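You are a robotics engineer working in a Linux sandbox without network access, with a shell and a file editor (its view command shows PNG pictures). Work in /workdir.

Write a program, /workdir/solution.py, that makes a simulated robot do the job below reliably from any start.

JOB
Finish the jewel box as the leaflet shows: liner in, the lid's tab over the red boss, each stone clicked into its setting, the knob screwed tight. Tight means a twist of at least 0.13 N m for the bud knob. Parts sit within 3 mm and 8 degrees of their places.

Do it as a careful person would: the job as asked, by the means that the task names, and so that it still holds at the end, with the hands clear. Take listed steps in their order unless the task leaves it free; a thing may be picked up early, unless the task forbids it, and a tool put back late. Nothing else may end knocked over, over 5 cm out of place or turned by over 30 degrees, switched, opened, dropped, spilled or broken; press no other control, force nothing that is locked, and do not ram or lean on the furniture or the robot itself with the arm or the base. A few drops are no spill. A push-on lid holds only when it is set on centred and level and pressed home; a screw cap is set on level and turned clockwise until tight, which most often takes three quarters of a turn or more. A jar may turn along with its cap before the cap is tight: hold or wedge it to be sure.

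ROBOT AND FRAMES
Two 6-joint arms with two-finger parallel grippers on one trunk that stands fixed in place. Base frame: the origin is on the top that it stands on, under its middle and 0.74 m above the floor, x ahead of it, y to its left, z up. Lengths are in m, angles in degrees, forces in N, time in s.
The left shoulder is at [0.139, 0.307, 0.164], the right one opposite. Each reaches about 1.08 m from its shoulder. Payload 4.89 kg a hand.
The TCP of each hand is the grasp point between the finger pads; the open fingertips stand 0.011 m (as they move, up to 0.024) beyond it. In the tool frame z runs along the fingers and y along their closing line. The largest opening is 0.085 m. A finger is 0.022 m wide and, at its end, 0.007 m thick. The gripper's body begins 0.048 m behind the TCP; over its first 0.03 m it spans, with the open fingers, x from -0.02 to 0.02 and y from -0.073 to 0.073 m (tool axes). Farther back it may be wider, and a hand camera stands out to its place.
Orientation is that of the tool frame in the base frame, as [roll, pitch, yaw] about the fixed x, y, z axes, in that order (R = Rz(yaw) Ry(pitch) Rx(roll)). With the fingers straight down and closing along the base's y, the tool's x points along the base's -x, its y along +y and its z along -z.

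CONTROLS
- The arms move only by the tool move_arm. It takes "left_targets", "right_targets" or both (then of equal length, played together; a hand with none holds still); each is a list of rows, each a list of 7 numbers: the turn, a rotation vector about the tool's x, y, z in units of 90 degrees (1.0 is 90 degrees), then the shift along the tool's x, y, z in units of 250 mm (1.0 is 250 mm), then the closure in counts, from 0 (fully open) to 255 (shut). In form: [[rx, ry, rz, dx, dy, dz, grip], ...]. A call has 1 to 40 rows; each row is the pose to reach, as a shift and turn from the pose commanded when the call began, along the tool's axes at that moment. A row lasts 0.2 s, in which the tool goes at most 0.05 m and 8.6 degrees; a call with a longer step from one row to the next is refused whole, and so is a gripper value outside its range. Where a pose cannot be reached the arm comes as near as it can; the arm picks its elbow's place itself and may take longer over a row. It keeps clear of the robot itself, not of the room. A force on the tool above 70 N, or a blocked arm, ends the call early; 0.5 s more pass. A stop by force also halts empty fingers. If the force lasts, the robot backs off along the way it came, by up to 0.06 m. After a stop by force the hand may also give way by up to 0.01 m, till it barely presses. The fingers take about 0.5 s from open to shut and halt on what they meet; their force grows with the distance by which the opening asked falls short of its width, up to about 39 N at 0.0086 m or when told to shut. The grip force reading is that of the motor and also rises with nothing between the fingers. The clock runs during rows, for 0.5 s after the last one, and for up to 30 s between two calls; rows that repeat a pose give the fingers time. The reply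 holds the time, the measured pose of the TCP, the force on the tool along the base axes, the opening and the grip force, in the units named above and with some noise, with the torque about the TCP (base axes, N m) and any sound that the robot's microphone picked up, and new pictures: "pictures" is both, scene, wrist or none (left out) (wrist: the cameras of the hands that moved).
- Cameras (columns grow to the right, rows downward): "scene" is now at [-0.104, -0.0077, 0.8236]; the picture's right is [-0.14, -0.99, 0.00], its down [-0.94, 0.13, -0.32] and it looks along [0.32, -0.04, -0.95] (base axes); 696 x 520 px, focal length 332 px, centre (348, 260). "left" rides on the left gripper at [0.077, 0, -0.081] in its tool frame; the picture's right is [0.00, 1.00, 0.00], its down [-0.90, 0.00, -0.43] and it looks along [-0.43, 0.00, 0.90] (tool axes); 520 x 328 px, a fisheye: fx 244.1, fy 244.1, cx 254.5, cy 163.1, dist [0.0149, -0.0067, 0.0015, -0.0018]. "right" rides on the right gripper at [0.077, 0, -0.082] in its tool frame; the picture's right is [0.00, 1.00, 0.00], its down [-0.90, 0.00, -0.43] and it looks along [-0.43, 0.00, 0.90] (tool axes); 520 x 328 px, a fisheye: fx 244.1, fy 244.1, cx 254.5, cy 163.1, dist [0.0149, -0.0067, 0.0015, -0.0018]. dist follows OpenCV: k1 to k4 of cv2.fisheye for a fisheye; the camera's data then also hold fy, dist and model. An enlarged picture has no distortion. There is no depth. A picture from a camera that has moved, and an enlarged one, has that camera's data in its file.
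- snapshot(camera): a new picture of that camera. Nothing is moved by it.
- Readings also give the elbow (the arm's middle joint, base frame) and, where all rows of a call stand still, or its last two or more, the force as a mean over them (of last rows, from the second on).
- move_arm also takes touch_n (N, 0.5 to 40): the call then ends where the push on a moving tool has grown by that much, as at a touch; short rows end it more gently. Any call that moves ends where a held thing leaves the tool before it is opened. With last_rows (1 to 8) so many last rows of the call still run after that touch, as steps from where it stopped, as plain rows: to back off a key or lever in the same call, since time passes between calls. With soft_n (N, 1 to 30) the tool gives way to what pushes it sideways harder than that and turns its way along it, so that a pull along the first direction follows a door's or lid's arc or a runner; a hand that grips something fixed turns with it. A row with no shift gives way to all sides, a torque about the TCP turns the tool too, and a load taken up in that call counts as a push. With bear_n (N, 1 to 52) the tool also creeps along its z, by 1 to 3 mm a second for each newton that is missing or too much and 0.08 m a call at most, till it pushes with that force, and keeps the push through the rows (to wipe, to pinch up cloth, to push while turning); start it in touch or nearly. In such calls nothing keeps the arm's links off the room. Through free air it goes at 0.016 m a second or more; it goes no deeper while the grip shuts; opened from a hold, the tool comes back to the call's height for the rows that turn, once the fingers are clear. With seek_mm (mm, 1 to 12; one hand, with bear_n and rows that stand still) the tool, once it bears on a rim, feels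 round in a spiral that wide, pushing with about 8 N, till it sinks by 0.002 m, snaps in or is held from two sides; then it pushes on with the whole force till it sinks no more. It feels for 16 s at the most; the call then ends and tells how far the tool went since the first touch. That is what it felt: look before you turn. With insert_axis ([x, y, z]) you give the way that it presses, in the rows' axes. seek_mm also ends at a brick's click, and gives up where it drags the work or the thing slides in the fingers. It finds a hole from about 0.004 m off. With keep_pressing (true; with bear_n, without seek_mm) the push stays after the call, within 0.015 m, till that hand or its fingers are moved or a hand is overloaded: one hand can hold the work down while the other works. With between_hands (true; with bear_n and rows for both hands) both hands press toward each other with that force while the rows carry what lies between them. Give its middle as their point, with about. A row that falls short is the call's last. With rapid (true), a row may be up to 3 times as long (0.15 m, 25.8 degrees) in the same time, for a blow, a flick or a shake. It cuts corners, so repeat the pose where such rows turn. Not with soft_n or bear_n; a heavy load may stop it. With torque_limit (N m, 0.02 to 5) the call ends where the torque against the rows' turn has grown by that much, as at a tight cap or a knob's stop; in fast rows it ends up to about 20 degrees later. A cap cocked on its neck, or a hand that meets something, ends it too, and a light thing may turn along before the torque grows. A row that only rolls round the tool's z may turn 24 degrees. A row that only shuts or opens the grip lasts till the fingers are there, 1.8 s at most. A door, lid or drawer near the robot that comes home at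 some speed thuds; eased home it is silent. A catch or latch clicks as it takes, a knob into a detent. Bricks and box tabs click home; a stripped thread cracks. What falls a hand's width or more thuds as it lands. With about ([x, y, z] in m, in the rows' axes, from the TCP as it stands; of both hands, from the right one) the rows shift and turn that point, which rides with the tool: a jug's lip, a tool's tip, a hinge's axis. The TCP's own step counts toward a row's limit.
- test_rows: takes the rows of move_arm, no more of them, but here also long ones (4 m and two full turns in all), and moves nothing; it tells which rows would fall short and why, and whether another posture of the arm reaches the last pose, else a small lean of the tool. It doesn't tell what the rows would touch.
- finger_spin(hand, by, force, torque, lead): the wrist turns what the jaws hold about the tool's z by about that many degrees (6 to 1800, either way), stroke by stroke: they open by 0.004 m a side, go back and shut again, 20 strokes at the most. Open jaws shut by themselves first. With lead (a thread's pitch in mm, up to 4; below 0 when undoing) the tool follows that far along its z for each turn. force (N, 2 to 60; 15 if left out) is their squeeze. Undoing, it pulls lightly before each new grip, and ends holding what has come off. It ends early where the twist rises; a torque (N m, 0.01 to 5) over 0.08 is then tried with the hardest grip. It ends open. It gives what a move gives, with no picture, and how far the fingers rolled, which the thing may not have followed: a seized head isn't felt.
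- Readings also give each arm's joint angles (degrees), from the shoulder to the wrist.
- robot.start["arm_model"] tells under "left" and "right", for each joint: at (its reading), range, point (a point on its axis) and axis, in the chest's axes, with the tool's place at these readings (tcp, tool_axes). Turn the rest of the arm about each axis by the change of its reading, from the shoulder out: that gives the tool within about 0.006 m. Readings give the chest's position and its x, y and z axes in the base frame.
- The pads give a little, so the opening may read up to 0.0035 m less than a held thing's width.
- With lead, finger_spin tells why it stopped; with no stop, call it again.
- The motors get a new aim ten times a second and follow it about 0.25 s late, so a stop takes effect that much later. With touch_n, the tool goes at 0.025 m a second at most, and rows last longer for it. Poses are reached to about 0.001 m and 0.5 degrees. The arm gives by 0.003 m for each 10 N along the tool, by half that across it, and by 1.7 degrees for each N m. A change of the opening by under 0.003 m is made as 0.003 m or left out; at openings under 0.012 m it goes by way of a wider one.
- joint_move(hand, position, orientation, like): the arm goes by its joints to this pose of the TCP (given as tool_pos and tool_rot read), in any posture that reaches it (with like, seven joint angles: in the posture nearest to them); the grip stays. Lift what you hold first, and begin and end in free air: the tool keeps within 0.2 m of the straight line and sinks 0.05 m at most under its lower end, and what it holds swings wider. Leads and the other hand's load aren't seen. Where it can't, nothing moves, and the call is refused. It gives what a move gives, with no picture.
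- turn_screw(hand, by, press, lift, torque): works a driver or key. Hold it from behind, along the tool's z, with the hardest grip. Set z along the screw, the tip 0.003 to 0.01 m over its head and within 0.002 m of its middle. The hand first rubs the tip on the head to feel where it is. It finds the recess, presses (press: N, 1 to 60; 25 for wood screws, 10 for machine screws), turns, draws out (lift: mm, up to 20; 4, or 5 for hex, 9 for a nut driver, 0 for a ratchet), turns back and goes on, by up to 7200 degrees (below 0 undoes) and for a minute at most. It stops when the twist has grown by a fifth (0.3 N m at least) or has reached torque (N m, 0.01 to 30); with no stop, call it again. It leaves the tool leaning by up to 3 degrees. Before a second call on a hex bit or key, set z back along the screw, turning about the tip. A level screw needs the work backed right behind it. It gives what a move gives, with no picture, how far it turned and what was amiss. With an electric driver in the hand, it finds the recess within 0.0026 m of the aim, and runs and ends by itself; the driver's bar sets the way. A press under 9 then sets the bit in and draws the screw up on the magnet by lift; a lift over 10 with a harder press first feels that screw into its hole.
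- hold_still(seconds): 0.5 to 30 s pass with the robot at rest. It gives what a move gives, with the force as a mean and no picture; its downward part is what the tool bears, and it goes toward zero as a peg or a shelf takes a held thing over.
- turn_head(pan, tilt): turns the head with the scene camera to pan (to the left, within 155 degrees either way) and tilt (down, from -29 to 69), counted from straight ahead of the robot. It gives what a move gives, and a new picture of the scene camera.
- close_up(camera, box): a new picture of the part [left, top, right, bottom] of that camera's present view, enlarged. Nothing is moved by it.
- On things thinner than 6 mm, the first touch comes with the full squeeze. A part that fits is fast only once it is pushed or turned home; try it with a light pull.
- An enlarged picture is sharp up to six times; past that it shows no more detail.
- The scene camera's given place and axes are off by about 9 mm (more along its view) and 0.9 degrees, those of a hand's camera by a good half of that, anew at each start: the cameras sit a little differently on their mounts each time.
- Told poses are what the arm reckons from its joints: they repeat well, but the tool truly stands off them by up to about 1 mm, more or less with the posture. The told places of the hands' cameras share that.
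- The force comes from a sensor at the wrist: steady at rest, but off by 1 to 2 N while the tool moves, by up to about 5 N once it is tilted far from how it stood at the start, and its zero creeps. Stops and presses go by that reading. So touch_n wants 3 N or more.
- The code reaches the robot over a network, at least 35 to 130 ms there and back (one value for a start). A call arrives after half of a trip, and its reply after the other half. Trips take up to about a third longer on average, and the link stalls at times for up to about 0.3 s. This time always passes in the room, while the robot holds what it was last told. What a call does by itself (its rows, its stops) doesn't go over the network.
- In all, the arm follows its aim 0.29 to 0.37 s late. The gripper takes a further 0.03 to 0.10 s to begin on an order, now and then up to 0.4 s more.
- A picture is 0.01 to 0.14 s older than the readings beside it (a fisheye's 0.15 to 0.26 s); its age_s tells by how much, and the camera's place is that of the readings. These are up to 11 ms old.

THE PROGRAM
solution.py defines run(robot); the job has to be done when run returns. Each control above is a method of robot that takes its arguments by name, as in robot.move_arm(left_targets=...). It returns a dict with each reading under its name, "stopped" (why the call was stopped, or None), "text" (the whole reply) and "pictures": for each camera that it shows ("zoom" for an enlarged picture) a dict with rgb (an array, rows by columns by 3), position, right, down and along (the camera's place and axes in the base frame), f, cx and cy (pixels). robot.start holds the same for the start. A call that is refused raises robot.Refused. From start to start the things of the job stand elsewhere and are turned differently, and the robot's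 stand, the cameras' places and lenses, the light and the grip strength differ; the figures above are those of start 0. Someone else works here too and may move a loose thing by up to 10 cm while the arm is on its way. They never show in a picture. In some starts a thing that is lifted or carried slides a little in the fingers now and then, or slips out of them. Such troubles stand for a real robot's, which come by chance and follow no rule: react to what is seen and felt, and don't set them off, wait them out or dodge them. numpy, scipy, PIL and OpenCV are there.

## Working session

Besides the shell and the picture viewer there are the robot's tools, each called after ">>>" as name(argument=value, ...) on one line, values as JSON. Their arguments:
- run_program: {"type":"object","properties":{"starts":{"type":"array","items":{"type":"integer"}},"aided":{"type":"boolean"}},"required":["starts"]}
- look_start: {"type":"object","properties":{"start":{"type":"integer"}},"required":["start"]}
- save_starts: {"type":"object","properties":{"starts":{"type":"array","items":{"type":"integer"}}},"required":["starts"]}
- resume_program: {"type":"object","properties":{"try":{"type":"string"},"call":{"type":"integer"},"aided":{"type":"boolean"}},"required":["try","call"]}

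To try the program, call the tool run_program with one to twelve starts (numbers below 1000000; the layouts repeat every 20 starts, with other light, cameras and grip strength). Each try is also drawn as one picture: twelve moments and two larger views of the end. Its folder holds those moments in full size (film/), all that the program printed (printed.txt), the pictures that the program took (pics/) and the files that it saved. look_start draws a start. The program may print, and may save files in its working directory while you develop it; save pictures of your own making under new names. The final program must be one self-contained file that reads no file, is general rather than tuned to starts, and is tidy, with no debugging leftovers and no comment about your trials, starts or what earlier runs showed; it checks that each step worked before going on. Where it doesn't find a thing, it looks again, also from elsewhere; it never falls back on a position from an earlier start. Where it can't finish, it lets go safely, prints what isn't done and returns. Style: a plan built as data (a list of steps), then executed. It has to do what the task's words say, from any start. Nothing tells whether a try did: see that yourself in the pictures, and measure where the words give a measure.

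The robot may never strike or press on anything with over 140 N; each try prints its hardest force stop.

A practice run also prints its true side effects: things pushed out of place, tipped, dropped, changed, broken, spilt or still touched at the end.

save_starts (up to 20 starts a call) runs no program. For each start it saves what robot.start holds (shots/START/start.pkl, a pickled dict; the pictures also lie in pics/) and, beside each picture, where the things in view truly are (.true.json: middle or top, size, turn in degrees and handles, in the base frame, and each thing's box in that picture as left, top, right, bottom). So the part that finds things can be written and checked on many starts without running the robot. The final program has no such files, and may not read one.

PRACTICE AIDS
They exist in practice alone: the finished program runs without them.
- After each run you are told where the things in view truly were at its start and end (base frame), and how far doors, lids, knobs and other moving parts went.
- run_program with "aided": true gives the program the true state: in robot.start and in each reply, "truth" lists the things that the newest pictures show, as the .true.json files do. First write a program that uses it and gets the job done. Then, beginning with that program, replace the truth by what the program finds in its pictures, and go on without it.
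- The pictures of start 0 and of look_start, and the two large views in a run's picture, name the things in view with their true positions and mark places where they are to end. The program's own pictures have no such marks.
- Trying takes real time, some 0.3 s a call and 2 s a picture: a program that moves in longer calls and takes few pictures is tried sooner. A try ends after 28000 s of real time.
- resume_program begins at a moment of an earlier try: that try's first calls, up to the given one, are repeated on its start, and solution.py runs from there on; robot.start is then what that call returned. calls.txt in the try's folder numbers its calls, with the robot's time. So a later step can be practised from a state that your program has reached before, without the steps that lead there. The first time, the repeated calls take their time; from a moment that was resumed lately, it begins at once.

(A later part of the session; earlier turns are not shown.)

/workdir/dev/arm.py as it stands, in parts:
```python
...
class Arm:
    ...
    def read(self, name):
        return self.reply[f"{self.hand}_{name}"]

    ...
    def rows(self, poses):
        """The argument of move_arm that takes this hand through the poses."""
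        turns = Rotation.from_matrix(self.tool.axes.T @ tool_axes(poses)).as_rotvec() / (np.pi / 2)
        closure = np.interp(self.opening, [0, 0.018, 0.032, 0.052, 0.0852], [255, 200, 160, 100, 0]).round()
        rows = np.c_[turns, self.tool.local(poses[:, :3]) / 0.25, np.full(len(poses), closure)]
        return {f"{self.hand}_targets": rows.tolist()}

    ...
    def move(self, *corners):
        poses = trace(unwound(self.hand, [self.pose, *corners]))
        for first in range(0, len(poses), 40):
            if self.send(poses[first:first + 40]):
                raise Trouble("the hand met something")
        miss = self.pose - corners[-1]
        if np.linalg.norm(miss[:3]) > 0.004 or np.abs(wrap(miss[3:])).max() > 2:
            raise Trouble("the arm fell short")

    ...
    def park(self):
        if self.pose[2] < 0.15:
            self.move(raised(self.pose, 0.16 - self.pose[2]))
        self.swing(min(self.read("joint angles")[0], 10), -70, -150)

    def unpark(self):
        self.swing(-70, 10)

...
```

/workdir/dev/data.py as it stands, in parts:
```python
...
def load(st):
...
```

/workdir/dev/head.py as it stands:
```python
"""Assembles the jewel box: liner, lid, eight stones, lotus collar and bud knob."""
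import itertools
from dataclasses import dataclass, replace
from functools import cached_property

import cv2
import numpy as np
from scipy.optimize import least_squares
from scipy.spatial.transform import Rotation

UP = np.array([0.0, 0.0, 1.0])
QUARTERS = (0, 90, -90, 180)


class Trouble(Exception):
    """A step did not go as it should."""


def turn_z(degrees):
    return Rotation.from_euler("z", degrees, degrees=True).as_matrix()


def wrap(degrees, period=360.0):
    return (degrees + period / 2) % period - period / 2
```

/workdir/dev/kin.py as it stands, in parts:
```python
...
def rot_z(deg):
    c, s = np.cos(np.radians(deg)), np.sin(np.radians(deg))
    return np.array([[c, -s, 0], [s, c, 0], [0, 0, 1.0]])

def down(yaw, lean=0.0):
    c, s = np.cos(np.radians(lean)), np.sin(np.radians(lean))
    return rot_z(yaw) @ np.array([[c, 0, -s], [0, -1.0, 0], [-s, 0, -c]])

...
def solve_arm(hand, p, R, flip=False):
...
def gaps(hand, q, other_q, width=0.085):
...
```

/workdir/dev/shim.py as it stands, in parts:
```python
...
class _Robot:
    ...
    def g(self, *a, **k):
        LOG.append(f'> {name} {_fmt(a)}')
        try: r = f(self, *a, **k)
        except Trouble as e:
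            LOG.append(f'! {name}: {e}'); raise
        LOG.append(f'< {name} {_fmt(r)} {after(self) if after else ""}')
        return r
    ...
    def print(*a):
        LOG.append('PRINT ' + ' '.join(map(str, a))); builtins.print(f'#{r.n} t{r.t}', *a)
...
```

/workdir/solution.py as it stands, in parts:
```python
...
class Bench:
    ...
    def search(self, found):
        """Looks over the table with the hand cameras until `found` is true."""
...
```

View /workdir/runs/019_start2/film.png

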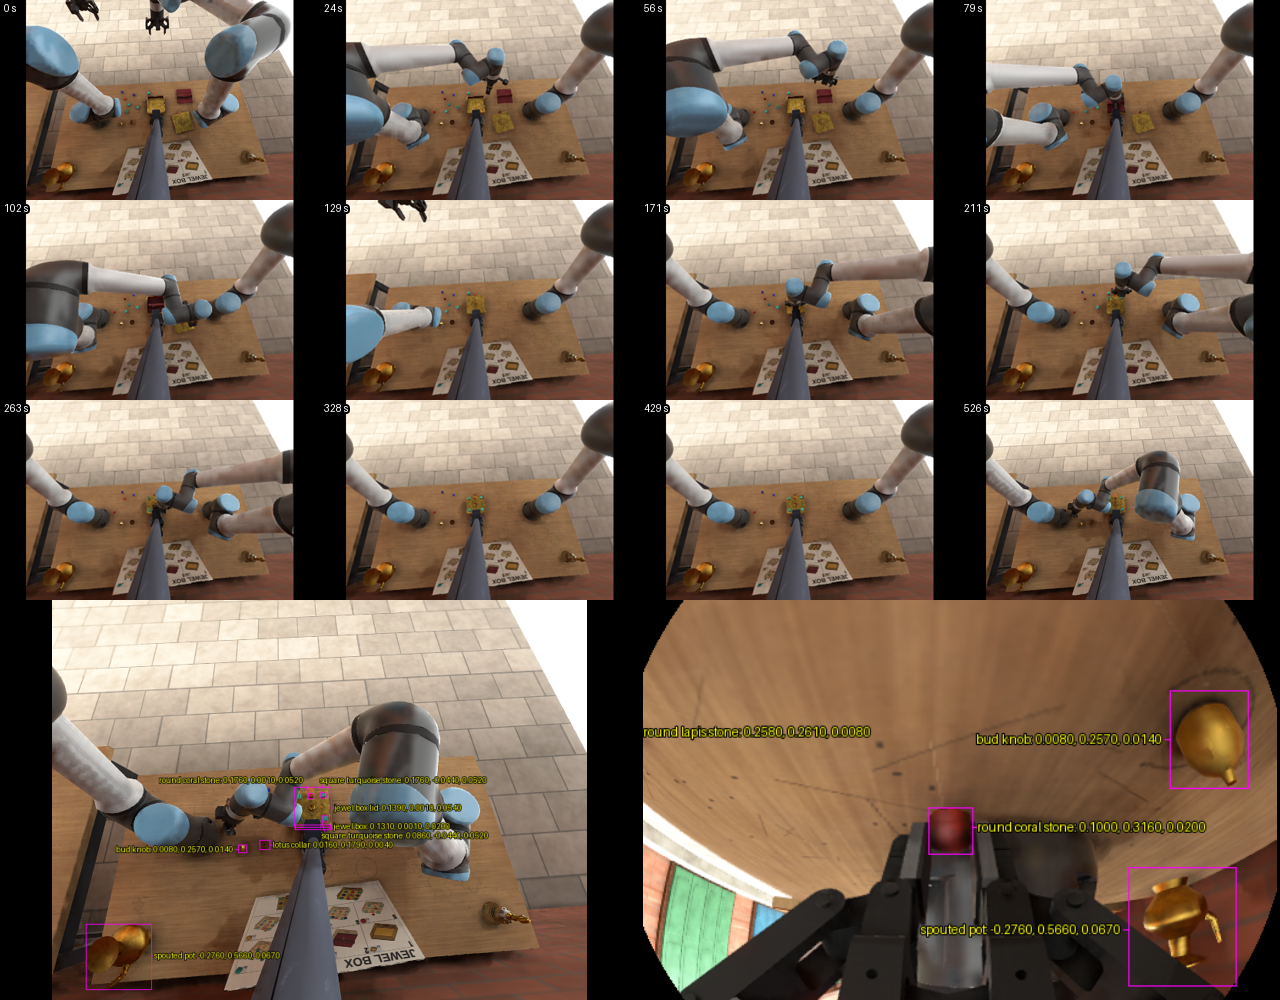

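```bash
cd /workdir; cat dev/mkprobe.py | head -60; cat > dev/p1.py <<'E'
import re,pickle
def run(robot):
    R,L=Arm(robot,'right'),Arm(robot,'left')
    R.park(); L.park(); R.unpark()
    out=[]
    base=np.array([0.06,0.42])
    for az in (-90,-45):
      d=turn_z(az)[:2,0]
      R.move(np.r_[base+0.25*d,0.2,az,0])
      for op in (0.032,0.048):
        R.opening=op
        for dy,leans in ((0,(0,15,25,35,45,60)),(45,(0,25,45)),(90,(0,))):
          for lean in leans:
            for z in (0.025,0.045,0.07,0.11,0.16):
                if op>0.04 and (dy or z in(0.045,0.11)): continue
                rs=np.r_[0.25,0.25,np.linspace(0.19,0.079,38)]
                poses=np.array([np.r_[base+r*d,z,az-dy,lean] for r in rs]); poses[0,2]=0.2
                t=robot.test_rows(**R.rows(poses))['text']
                m=re.search(r'\(row (\d+): ([^;]*); short by ([\d.]+)',t)
                out.append((az,op,dy,lean,z,rs[int(m[1])-1] if m else 0,m[2][-12:] if m else '',float(m[3]) if m else 0))
    pickle.dump(out,open('probe.pkl','wb'))
E
cd dev; cat head.py cam.py shapes.py vis.py geo.py arm.py p1.py | sed 's/> 0.004 or np.abs/> 0.01 or np.abs/' > ../solution.py
```

```text
import sys; sys.path.insert(0,'dev')
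from kin import *
import pickle
rng=np.random.default_rng(int(sys.argv[1]))
PARK=np.array([-150,-15,80,65,90,0.])
q=np.array([51.8,12.2,98.4,110.6,90.2,-38.0]); k=skeleton('left',q); print(solve_arm('left',k['tcp'][0],k['axes'][0]), down(0,20))
probes=[];cnt={}
hub=np.array([0.27,0.0,0.15])
for it in range(6000):
    tgt=np.array([rng.uniform(-0.12,0.3),rng.uniform(-0.4,0.42),rng.choice([0.025,0.025,0.07,0.12])])
    yaw=rng.uniform(0,360); R=down(yaw,rng.choice([0,0,15]))
    a=rng.uniform(0,2*np.pi); src=tgt+0.12*np.array([np.cos(a),np.sin(a),0])
    if src[0]<-0.1: continue
    via=np.array([0.25,max(src[1],-0.12),0.15])
    def seg(p,q,n): return [solve_arm('right',p+(q-p)*t,R) for t in np.linspace(0,1,n)]
    Q=seg(hub,via,6)+seg(via,src,12)
    if any(x is None for x in Q): continue
    Q=np.array(Q)
    if np.abs(np.diff(Q[:,5])).max()>60: continue
    if min(v.min() for v in gaps('right',Q,PARK).values())<0.025: continue
    Q2=seg(src,tgt,25)
    if any(x is None for x in Q2): continue
    Q2=np.array(Q2)
    if np.abs(np.diff(Q2[:,5])).max()>60: continue
    g=gaps('right',Q2,PARK); m=np.min(list(g.values()),0)
    if m.min()>-0.02: continue
    i=np.argmax(m<0); key=min(g,key=lambda k:g[k][i])
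    cnt[key]=cnt.get(key,0)+1
    if cnt[key]>10: continue
    # rotation as turn about z from yaw 225 by joint 6
    probes.append(dict(via=via.tolist(),src=src.tolist(),tgt=tgt.tolist(),R=R.tolist(),q6=Q[0][5],key=key))
print(cnt,len(probes))
pickle.dump(probes,open('tmp/probes.pkl','wb'))
open('solution.py','w').write(open('dev/lib0.py').read()+'PROBES='+repr([{k:(float(v) if k=='q6' else v) for k,v in p.items()} for p in probes])+'''
def run(robot):
    r=robot.start
    def go(h,p,R,g=0,**kw):
        nonlocal r
        p0,R0=pose(r,h)
        r=robot.move_arm(**{h+'_targets':line(p0,R0,np.array(p),R,g)},**kw)
    def jm(h,q):
        nonlocal r
        p,R=fk(h,q)
        r=robot.joint_move(hand=h,position=list(p),orientation=list(Rot.from_matrix(R).as_euler('xyz',degrees=True)),like=list(q[:2])+[0]+list(q[2:]))
    def test(h,poses,g=0):
        p0,R0=pose(r,h)
        t=robot.test_rows(**{h+'_targets':[row(p0,R0,np.array(p),R,g) for p,R in poses]})
        return t['text']
    jm('left',[-90,-10,90,80,90,0])
    jm('left',[-150,-15,80,65,90,0])
    hub=[0.27,0,0.15]
    go('right',hub,down(226))
    for P in PROBES:
        R=np.array(P['R'])
        print(test('right',[(hub,down(226-P['q6']/2)),(hub,R),(P['via'],R),(P['src'],R),(P['tgt'],R)]))
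''')
```

>>> run_program(starts=[2])

```text
start 2: the program ran to its end; ended at 42 s after 146 calls; force stops 0; side effects: none; picture: runs/020_start2/film.png
truly, at the start (base frame, m): velvet liner middle [0.194, -0.228, 0.013], turned 89.0 degrees; jewel box lid middle [0.0, -0.184, 0.02], turned 101.0 degrees; lotus collar middle [0.016, 0.179, 0.004], turned 93.0 degrees; square turquoise stone middle [0.235, 0.052, 0.007], turned 101.0 degrees; square turquoise stone middle [0.124, 0.14, 0.007], turned 132.0 degrees; square turquoise stone middle [0.15, 0.205, 0.007], turned 106.0 degrees; square turquoise stone middle [0.097, 0.223, 0.007], turned 156.0 degrees; round coral stone middle [0.2, 0.239, 0.008], turned 41.0 degrees; round lapis stone middle [0.226, 0.168, 0.008], turned 81.0 degrees; round lapis stone middle [0.258, 0.261, 0.008], turned 70.0 degrees; bud knob middle [0.008, 0.257, 0.014], turned 53.0 degrees
truly, at the end (base frame, m): velvet liner middle [0.194, -0.228, 0.013], turned 89.0 degrees; jewel box lid middle [0.0, -0.184, 0.02], turned 101.0 degrees; lotus collar middle [0.016, 0.179, 0.004], turned 93.0 degrees; square turquoise stone middle [0.235, 0.052, 0.007], turned 101.0 degrees; square turquoise stone middle [0.124, 0.14, 0.007], turned 132.0 degrees; square turquoise stone middle [0.15, 0.205, 0.007], turned 106.0 degrees; square turquoise stone middle [0.097, 0.223, 0.007], turned 156.0 degrees; round coral stone middle [0.2, 0.239, 0.008], turned 41.0 degrees; round coral stone middle [0.1, 0.317, 0.008], turned 128.0 degrees; round lapis stone middle [0.226, 0.168, 0.008], turned 81.0 degrees; round lapis stone middle [0.258, 0.261, 0.008], turned 70.0 degrees; bud knob middle [0.008, 0.257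, 0.014], turned 53.0 degrees; jewel box middle [0.131, 0.0, 0.02], turned 90.0 degrees
```

```bash
cd /workdir; python3 - <<'E'
import pickle,collections
D=collections.defaultdict(list)
for az,op,dy,lean,z,r,why,short in pickle.load(open('runs/020_start2/probe.pkl','rb')):
    D[az,op,dy,lean].append(f"z{z*1e3:.0f}:{(r+short)*1e3:.0f}({r*1e3:.0f}){'' if 'body' in why else why}")
for k,v in D.items(): print(k,*v)
E
```

```text
(-90, 0.032, 0, 0) z25:132(127)he other arm z45:132(127)he other arm z70:131(127)he other arm z110:120(115)he other arm z160:88(85)he other arm
(-90, 0.032, 0, 15) z25:105(100)he other arm z45:109(103)he other arm z70:109(103)he other arm z110:93(88)he other arm z160:0(0)
(-90, 0.032, 0, 25) z25:231(190) z45:209(190) z70:110(106) z110:0(0) z160:0(0)
(-90, 0.032, 0, 35) z25:226(190) z45:214(190) z70:190(187) z110:0(0) z160:0(0)
(-90, 0.032, 0, 45) z25:226(190) z45:210(190) z70:196(190) z110:166(163) z160:0(0)
(-90, 0.032, 0, 60) z25:240(190) z45:232(190) z70:215(190) z110:196(190) z160:152(148)
(-90, 0.032, 45, 0) z25:156(151) z45:147(142) z70:144(139) z110:127(121)he other arm z160:116(112)he other arm
(-90, 0.032, 45, 25) z25:250(250) z45:250(250) z70:250(250) z110:250(250) z160:250(250)
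(-90, 0.032, 45, 45) z25:251(250) z45:251(250) z70:251(250) z110:251(250) z160:251(250)
(-90, 0.032, 90, 0) z25:175(169) z45:165(160) z70:156(151) z110:152(148)he other arm z160:139(133)he other arm
(-90, 0.048, 0, 0) z25:132(127)he other arm z70:131(127)he other arm z160:88(85)he other arm
(-90, 0.048, 0, 15) z25:105(100)he other arm z70:109(103)he other arm z160:0(0)
(-90, 0.048, 0, 25) z25:231(190) z70:110(106) z160:0(0)
(-90, 0.048, 0, 35) z25:226(190) z70:190(187) z160:0(0)
(-90, 0.048, 0, 45) z25:226(190) z70:196(190) z160:0(0)
(-90, 0.048, 0, 60) z25:240(190) z70:215(190) z160:152(148)
(-45, 0.032, 0, 0) z25:133(130)he other arm z45:133(130)he other arm z70:133(130)he other arm z110:131(127)he other arm z160:103(100)he other arm
(-45, 0.032, 0, 15) z25:110(106) z45:115(112) z70:117(112) z110:105(100)he other arm z160:93(88)he other arm
(-45, 0.032, 0, 25) z25:109(103) z45:118(115) z70:120(115) z110:88(82)he other arm z160:96(91)he other arm
(-45, 0.032, 0, 35) z25:108(103) z45:122(118) z70:122(118) z110:0(0) z160:99(94)he other arm
(-45, 0.032, 0, 45) z25:108(103) z45:124(118) z70:124(118) z110:85(79)he other arm z160:101(97)he other arm
(-45, 0.032, 0, 60) z25:109(106) z45:125(121) z70:125(121) z110:89(85)he other arm z160:102(97)he other arm
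(-45, 0.032, 45, 0) z25:148(142) z45:146(142) z70:134(130) z110:127(121)he other arm z160:113(109)he other arm
(-45, 0.032, 45, 25) z25:133(127) z45:138(133) z70:139(133) z110:106(103)he other arm z160:114(109)he other arm
(-45, 0.032, 45, 45) z25:129(124) z45:141(136) z70:142(136) z110:103(97)he other arm z160:117(112)he other arm
(-45, 0.032, 90, 0) z25:165(160) z45:160(154) z70:148(142)he other arm z110:146(142)he other arm z160:135(130)he other arm
(-45, 0.048, 0, 0) z25:133(130)he other arm z70:133(130)he other arm z160:103(100)he other arm
(-45, 0.048, 0, 15) z25:110(106) z70:117(112) z160:93(88)he other arm
(-45, 0.048, 0, 25) z25:109(103) z70:120(115) z160:96(91)he other arm
(-45, 0.048, 0, 35) z25:108(103) z70:122(118) z160:99(94)he other arm
(-45, 0.048, 0, 45) z25:108(103) z70:124(118) z160:101(97)he other arm
(-45, 0.048, 0, 60) z25:109(106) z70:125(121) z160:102(97)he other arm
```

```bash
cd /workdir; cat > dev/t_p1.py <<'E'
import pickle,sys
exec(open('dev/kin.py').read())
PARK=np.array([-150,-15,80,65,90,0.])
def show(p,yaw,lean,w=0.085):
    q=solve_arm('right',np.array(p),down(yaw,lean)); g=gaps('right',q,PARK,w)
    return q.round(), [(k,round(float(g[k][0])*1e3)) for k in sorted(g,key=lambda k:g[k][0])[:3]]
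for az,op,dy,lean,z,r,why,short in pickle.load(open('runs/020_start2/probe.pkl','rb')):
    if r and op<0.04 and r<0.25:
        p=np.r_[np.array([0.06,0.42])+(r+short)*rot_z(az)[:2,0],z]
        print(az,dy,lean,z,round(r+short,3),why[-4:],*show(p,az-dy,lean))
print('blocked',show([0.1006, 0.2839, 0.0737],-65.4,13.1,0.032)); print(show([0.1082, 0.2849, 0.0759],-77.2,22.9,0.032)); print(show([0.1009, 0.3122, 0.0627],-85.7,25.2,0.032))
E
python3 dev/t_p1.py | cut -c1-200; tail -12 runs/019_start2/log.txt | cut -c1-100;  grep -v " test " runs/019_start2/log.txt | grep "^#9[45]" | cut -c1-400
```

```text
-90 0 0 0.025 0.132  arm [ 79.  40.  85. 125.  90. -11.] [(('wrist3', 'o_column'), 32), (('wrist3', 'o_shoulder'), 32), (('wrist2', 'o_column'), 48)]
-90 0 0 0.045 0.132  arm [ 79.  38.  84. 122.  90. -11.] [(('wrist3', 'o_column'), 32), (('wrist3', 'o_shoulder'), 32), (('knuckles', 'o_column'), 50)]
-90 0 0 0.07 0.131  arm [ 79.  37.  83. 119.  90. -11.] [(('wrist3', 'o_column'), 31), (('wrist3', 'o_shoulder'), 32), (('knuckles', 'o_column'), 49)]
-90 0 0 0.11 0.12  arm [ 79.  36.  78. 114.  90. -11.] [(('wrist3', 'o_column'), 25), (('wrist3', 'o_shoulder'), 32), (('knuckles', 'o_column'), 38)]
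-90 0 0 0.16 0.088  arm [ 80.  38.  67. 104.  90. -10.] [(('knuckles', 'o_column'), 15), (('wrist3', 'o_column'), 23), (('knuckles', 'o_shoulder'), 25)]
-90 0 15 0.025 0.105  arm [ 79.  39.  92. 146.  87. -11.] [(('finger2', 'o_foot'), 24), (('finger1', 'o_foot'), 24), (('wrist3', 'o_column'), 33)]
-90 0 15 0.045 0.109  arm [ 78.  37.  93. 144.  87. -11.] [(('finger1', 'o_foot'), 30), (('finger2', 'o_foot'), 30), (('wrist3', 'o_column'), 37)]
-90 0 15 0.07 0.109  arm [ 78.  35.  92. 141.  87. -11.] [(('wrist3', 'o_column'), 37), (('wrist3', 'o_shoulder'), 38), (('finger1', 'o_foot'), 38)]
-90 0 15 0.11 0.093  arm [ 79.  34.  87. 135.  87. -11.] [(('wrist3', 'o_column'), 26), (('knuckles', 'o_column'), 28), (('knuckles', 'o_shoulder'), 28)]
-90 0 25 0.025 0.231 body [ 75.  28. 122. 174.  84. -14.] [(('wrist2', 'mast'), -7), (('wrist1', 'mast'), 0), (('camera', 'plinth'), 30)]
-90 0 25 0.045 0.209 body [ 75.  27. 118. 169.  84. -13.] [(('wrist2', 'mast'), -5), (('wrist1', 'mast'), 8), (('camera', 'neck'), 53)]
-90 0 25 0.07 0.11 body [ 78.  34.  99. 158.  85. -11.] [(('finger1', 'o_foot'), 39), (('finger2', 'o_foot'), 39), (('finger1', 'o_column'), 44)]
-90 0 35 0.025 0.226 body [ 74.  31. 126. 191.  81. -14.] [(('wrist2', 'mast'), -6), (('wrist1', 'mast'), -2), (('wrist2', 'neck'), 12)]
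-90 0 35 0.045 0.214 body [ 74.  29. 124. 187.  81. -13.] [(('wrist2', 'mast'), -6), (('wrist1', 'mast'), -1), (('wrist2', 'neck'), 26)]
-90 0 35 0.07 0.19 body [ 75.  28. 119. 181.  81. -13.] [(('wrist2', 'mast'), -6), (('wrist1', 'mast'), 5), (('wrist2', 'neck'), 46)]
-90 0 45 0.025 0.226 body [ 72.  36. 129. 209.  78. -13.] [(('wrist2', 'neck'), -4), (('wrist2', 'mast'), -2), (('wrist1', 'neck'), -1)]
-90 0 45 0.045 0.21 body [ 73.  34. 127. 204.  78. -12.] [(('wrist2', 'mast'), -5), (('wrist2', 'neck'), -3), (('wrist1', 'mast'), -1)]
-90 0 45 0.07 0.196 body [ 74.  31. 125. 199.  78. -12.] [(('wrist2', 'mast'), -6), (('wrist1', 'mast'), -1), (('wrist2', 'neck'), 11)]
-90 0 45 0.11 0.166 body [ 75.  28. 119. 191.  79. -11.] [(('wrist2', 'mast'), -4), (('wrist1', 'mast'), 8), (('wrist2', 'neck'), 44)]
-90 0 60 0.025 0.24 body [ 70.  47. 132. 238.  73. -10.] [(('wrist3', 'neck'), -7), (('wrist2', 'neck'), -2), (('wrist2', 'plinth'), -1)]
-90 0 60 0.045 0.232 body [ 70.  44. 132. 234.  73. -10.] [(('wrist2', 'neck'), -2), (('wrist2', 'plinth'), 1), (('wrist1', 'plinth'), 5)]
-90 0 60 0.07 0.215 body [ 71.  40. 130. 228.  74. -10.] [(('wrist2', 'neck'), -6), (('wrist1', 'neck'), -3), (('wrist2', 'plinth'), 0)]
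-90 0 60 0.11 0.196 body [ 72.  34. 128. 220.  75.  -9.] [(('wrist2', 'neck'), -2), (('wrist2', 'mast'), 2), (('wrist1', 'mast'), 6)]
-90 0 60 0.16 0.152 body [ 74.  30. 120. 209.  76.  -8.] [(('wrist2', 'mast'), -3), (('wrist1', 'mast'), 8), (('wrist2', 'neck'), 27)]
-90 45 0 0.025 0.156 body [ 79.  37.  90. 127.  90.  34.] [(('finger2', 'o_foot'), 40), (('knuckles', 'o_column'), 43), (('knuckles', 'o_foot'), 49)]
-90 45 0 0.045 0.147 body [ 79.  37.  87. 124.  90.  34.] [(('finger2', 'o_foot'), 34), (('knuckles', 'o_column'), 35), (('finger2', 'o_column'), 44)]
-90 45 0 0.07 0.144 body [ 79.  35.  85. 121.  90.  34.] [(('knuckles', 'o_column'), 32), (('knuckles', 'o_shoulder'), 36), (('finger2', 'o_foot'), 38)]
-90 45 0 0.11 0.127  arm [ 79.  35.  79. 114.  90.  34.] [(('knuckles', 'o_column'), 16), (('knuckles', 'o_shoulder'), 17), (('finger2', 'o_column'), 25)]
-90 45 0 0.16 0.116  arm [ 79.  34.  73. 107.  90.  34.] [(('knuckles', 'o_column'), 15), (('finger2', 'o_column'), 16), (('finger2', 'o_shoulder'), 17)]
-90 90 0 0.025 0.175 body [ 78.  35.  93. 129.  90.  78.] [(('finger2', 'o_foot'), 41), (('knuckles', 'o_column'), 42), (('knuckles', 'o_foot'), 48)]
-90 90 0 0.045 0.165 body [ 79.  35.  91. 125.  90.  79.] [(('knuckles', 'o_column'), 32), (('finger2', 'o_foot'), 34), (('finger2', 'o_column'), 41)]
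-90 90 0 0.07 0.156 body [ 79.  34.  88. 122.  90.  79.] [(('knuckles', 'o_column'), 23), (('knuckles', 'o_shoulder'), 27), (('finger2', 'o_column'), 32)]
-90 90 0 0.11 0.152  arm [ 79.  32.  85. 116.  90.  79.] [(('knuckles', 'o_column'), 19), (('knuckles', 'o_shoulder'), 20), (('finger2', 'o_column'), 28)]
-90 90 0 0.16 0.139  arm [ 79.  31.  78. 109.  90.  79.] [(('knuckles', 'o_column'), 15), (('finger2', 'o_column'), 18), (('finger2', 'o_shoulder'), 20)]
-45 0 0 0.025 0.133  arm [ 73.  45.  75. 120.  90. -62.] [(('wrist3', 'o_column'), 33), (('wrist3', 'o_shoulder'), 33), (('elbow', 'mast'), 49)]
-45 0 0 0.045 0.133  arm [ 73.  44.  74. 118.  90. -62.] [(('wrist3', 'o_shoulder'), 33), (('wrist3', 'o_column'), 33), (('knuckles', 'o_column'), 51)]
-45 0 0 0.07 0.133  arm [ 73.  42.  73. 115.  90. -62.] [(('wrist3', 'o_column'), 33), (('wrist3', 'o_shoulder'), 34), (('knuckles', 'o_column'), 51)]
-45 0 0 0.11 0.131  arm [ 73.  40.  70. 110.  90. -62.] [(('wrist3', 'o_column'), 36), (('wrist3', 'o_shoulder'), 42), (('knuckles', 'o_column'), 49)]
-45 0 0 0.16 0.103  arm [ 75.  41.  62. 103.  90. -60.] [(('knuckles', 'o_column'), 29), (('wrist3', 'o_column'), 34), (('knuckles', 'o_shoulder'), 38)]
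-45 0 15 0.025 0.11 body [ 70.  44.  81. 131.  76. -64.] [(('finger2', 'o_foot'), 29), (('finger1', 'o_foot'), 29), (('wrist3', 'o_column'), 38)]
-45 0 15 0.045 0.115 body [ 69.  42.  81. 129.  76. -65.] [(('finger2', 'o_foot'), 36), (('finger1', 'o_foot'), 36), (('wrist3', 'o_column'), 43)]
-45 0 15 0.07 0.117 body [ 69.  40.  80. 126.  76. -65.] [(('finger2', 'o_foot'), 45), (('finger1', 'o_foot'), 45), (('wrist3', 'o_column'), 45)]
-45 0 15 0.11 0.105  arm [ 70.  38.  77. 121.  76. -64.] [(('wrist3', 'o_column'), 37), (('knuckles', 'o_column'), 40), (('finger1', 'o_column'), 40)]
-45 0 15 0.16 0.093  arm [ 71.  37.  71. 115.  77. -63.] [(('finger1', 'o_shoulder'), 27), (('finger1', 'o_column'), 29), (('finger2', 'o_column'), 29)]
-45 0 25 0.025 0.109 body [ 67.  43.  86. 139.  67. -66.] [(('finger1', 'o_foot'), 27), (('finger2', 'o_foot'), 27), (('finger1', 'o_column'), 43)]
-45 0 25 0.045 0.118 body [ 66.  41.  86. 137.  67. -67.] [(('finger1', 'o_foot'), 38), (('finger2', 'o_foot'), 38), (('finger1', 'o_column'), 51)]
-45 0 25 0.07 0.12 body [ 66.  39.  86. 134.  67. -67.] [(('finger2', 'o_foot'), 47), (('finger1', 'o_foot'), 47), (('finger2', 'o_column'), 53)]
-45 0 25 0.11 0.088  arm [ 68.  38.  80. 129.  67. -64.] [(('finger1', 'o_column'), 24), (('finger2', 'o_column'), 24), (('knuckles', 'o_column'), 33)]
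-45 0 25 0.16 0.096  arm [ 68.  35.  78. 123.  67. -65.] [(('finger1', 'o_shoulder'), 30), (('finger1', 'o_column'), 31), (('finger2', 'o_column'), 31)]
-45 0 35 0.025 0.108 body [ 64.  44.  90. 147.  57. -67.] [(('finger2', 'o_foot'), 25), (('finger1', 'o_foot'), 25), (('finger2', 'o_column'), 41)]
-45 0 35 0.045 0.122 body [ 63.  41.  91. 144.  57. -68.] [(('finger2', 'o_foot'), 41), (('finger1', 'o_foot'), 41), (('finger2', 'o_column'), 54)]
-45 0 35 0.07 0.122 body [ 63.  39.  90. 141.  57. -68.] [(('finger2', 'o_foot'), 48), (('finger1', 'o_foot'), 48), (('finger2', 'o_column'), 54)]
-45 0 35 0.16 0.099  arm [ 65.  34.  84. 131.  57. -66.] [(('finger1', 'o_shoulder'), 32), (('finger1', 'o_column'), 33), (('finger2', 'o_column'), 33)]
-45 0 45 0.025 0.108 body [ 61.  45.  93. 154.  47. -67.] [(('finger2', 'o_foot'), 25), (('finger1', 'o_foot'), 25), (('finger2', 'o_column'), 41)]
-45 0 45 0.045 0.124 body [ 60.  42.  94. 152.  47. -69.] [(('finger1', 'o_foot'), 42), (('finger2', 'o_foot'), 42), (('finger1', 'o_column'), 55)]
-45 0 45 0.07 0.124 body [ 60.  40.  94. 149.  47. -69.] [(('finger1', 'o_foot'), 50), (('finger2', 'o_foot'), 50), (('finger1', 'o_column'), 55)]
-45 0 45 0.11 0.085  arm [ 63.  39.  89. 146.  48. -65.] [(('finger2', 'o_column'), 20), (('finger1', 'o_column'), 20), (('finger1', 'o_shoulder'), 34)]
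-45 0 45 0.16 0.101  arm [ 62.  34.  89. 139.  47. -67.] [(('finger1', 'o_shoulder'), 33), (('finger1', 'o_column'), 34), (('finger2', 'o_column'), 34)]
-45 0 60 0.025 0.109 body [ 58.  51.  95. 167.  32. -65.] [(('finger1', 'o_foot'), 25), (('finger2', 'o_foot'), 25), (('finger1', 'o_column'), 41)]
-45 0 60 0.045 0.125 body [ 57.  47.  97. 164.  32. -68.] [(('finger1', 'o_foot'), 43), (('finger2', 'o_foot'), 43), (('finger1', 'o_column'), 56)]
-45 0 60 0.07 0.125 body [ 57.  45.  97. 161.  32. -68.] [(('finger1', 'o_foot'), 50), (('finger2', 'o_foot'), 50), (('finger1', 'o_column'), 56)]
-45 0 60 0.11 0.089  arm [ 60.  43.  94. 160.  33. -62.] [(('finger2', 'o_column'), 23), (('finger1', 'o_column'), 23), (('finger1', 'o_shoulder'), 36)]
-45 0 60 0.16 0.102  arm [ 59.  37.  94. 154.  33. -64.] [(('finger1', 'o_shoulder'), 33), (('finger2', 'o_column'), 34), (('finger1', 'o_column'), 34)]
-45 45 0 0.025 0.148 body [ 72.  44.  77. 121.  90. -18.] [(('finger2', 'o_foot'), 32), (('knuckles', 'o_column'), 36), (('knuckles', 'o_foot'), 42)]
-45 45 0 0.045 0.146 body [ 72.  43.  76. 119.  90. -18.] [(('finger2', 'o_foot'), 33), (('knuckles', 'o_column'), 34), (('finger2', 'o_column'), 43)]
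-45 45 0 0.07 0.134 body [ 72.  42.  73. 115.  90. -18.] [(('knuckles', 'o_column'), 23), (('knuckles', 'o_shoulder'), 26), (('finger2', 'o_foot'), 30)]
-45 45 0 0.11 0.127  arm [ 73.  40.  70. 110.  90. -17.] [(('knuckles', 'o_column'), 16), (('knuckles', 'o_shoulder'), 17), (('finger2', 'o_column'), 25)]
-45 45 0 0.16 0.113  arm [ 74.  40.  64. 103.  90. -16.] [(('knuckles', 'o_column'), 12), (('finger2', 'o_column'), 13), (('finger2', 'o_shoulder'), 14)]
-45 45 25 0.025 0.133 body [ 70.  40.  96. 160.  82. -18.] [(('finger2', 'o_foot'), 16), (('finger2', 'o_column'), 31), (('knuckles', 'o_column'), 47)]
-45 45 25 0.045 0.138 body [ 69.  38.  96. 158.  81. -19.] [(('finger2', 'o_foot'), 23), (('finger2', 'o_column'), 36), (('knuckles', 'o_column'), 52)]
-45 45 25 0.07 0.139 body [ 69.  36.  96. 155.  81. -19.] [(('finger2', 'o_foot'), 33), (('finger2', 'o_column'), 37), (('knuckles', 'o_column'), 52)]
-45 45 25 0.11 0.106  arm [ 72.  35.  90. 149.  82. -16.] [(('finger2', 'o_column'), 6), (('finger2', 'o_shoulder'), 22), (('knuckles', 'o_column'), 23)]
-45 45 25 0.16 0.114  arm [ 71.  30.  89. 143.  82. -17.] [(('finger2', 'o_column'), 13), (('finger2', 'o_shoulder'), 14), (('knuckles', 'o_column'), 35)]
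-45 45 45 0.025 0.129 body [ 68.  45. 105. 193.  74. -16.] [(('finger2', 'o_foot'), 11), (('finger2', 'o_column'), 26), (('knuckles', 'o_foot'), 56)]
-45 45 45 0.045 0.141 body [ 67.  42. 107. 191.  74. -17.] [(('finger2', 'o_foot'), 25), (('finger2', 'o_column'), 38), (('knuckles', 'o_column'), 72)]
-45 45 45 0.07 0.142 body [ 67.  39. 107. 188.  74. -17.] [(('finger2', 'o_foot'), 35), (('finger2', 'o_column'), 39), (('knuckles', 'o_column'), 73)]
-45 45 45 0.11 0.103  arm [ 70.  36. 102. 182.  76. -14.] [(('finger2', 'o_column'), 2), (('finger2', 'o_shoulder'), 21), (('finger2', 'o_foot'), 30)]
-45 45 45 0.16 0.117  arm [ 69.  31. 102. 176.  75. -15.] [(('finger2', 'o_column'), 15), (('finger2', 'o_shoulder'), 15), (('knuckles', 'o_column'), 52)]
-45 90 0 0.025 0.165 body [ 70.  43.  79. 122.  90.  25.] [(('finger2', 'o_foot'), 31), (('knuckles', 'o_column'), 32), (('knuckles', 'o_foot'), 39)]
-45 90 0 0.045 0.16 body [ 71.  42.  78. 120.  90.  26.] [(('knuckles', 'o_column'), 27), (('finger2', 'o_foot'), 29), (('finger2', 'o_column'), 36)]
-45 90 0 0.07 0.148  arm [ 72.  41.  75. 116.  90.  27.] [(('knuckles', 'o_column'), 15), (('knuckles', 'o_shoulder'), 20), (('finger2', 'o_column'), 24)]
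-45 90 0 0.11 0.146  arm [ 72.  39.  72. 111.  90.  27.] [(('knuckles', 'o_column'), 13), (('knuckles', 'o_shoulder'), 14), (('finger2', 'o_column'), 22)]
-45 90 0 0.16 0.135  arm [ 72.  38.  67. 105.  90.  27.] [(('knuckles', 'o_column'), 12), (('finger2', 'o_column'), 14), (('finger2', 'o_shoulder'), 16)]
blocked (array([ 73.,  32.,  94., 136.,  81., -41.]), [(('finger1', 'o_foot'), 61), (('finger2', 'o_foot'), 66), (('finger1', 'o_column'), 67)])
(array([ 71.,  31., 101., 152.,  78., -30.]), [(('finger2', 'o_foot'), 63), (('finger1', 'o_foot'), 67), (('finger2', 'o_column'), 67)])
(array([ 73.,  35.,  99., 158.,  81., -19.]), [(('finger2', 'o_foot'), 29), (('finger2', 'o_column'), 36), (('finger1', 'o_foot'), 39)])
  File "solution.py", line 940, in run
    bench.use(None)
    ~~~~~~~~~^^^^^^
  File "solution.py", line 688, in use
    self.arm.park()
    ~~~~~~~~~~~~~^^
  File "solution.py", line 593, in park
    self.move(raised(self.pose, 0.16 - self.pose[2]))
    ~~~~~~~~~^^^^^^^^^^^^^^^^^^^^^^^^^^^^^^^^^^^^^^^^
  File "solution.py", line 540, in move
    raise Trouble("the arm fell short")
<run_path>.Trouble: the arm fell short
#94 move_ l t122.2 2  [0.1298, 0.0002, 0.1157] [-179.8, 0.3, 0.5] F[0.0, 0.0, -0.5] M-0.02 w0.0337  
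```

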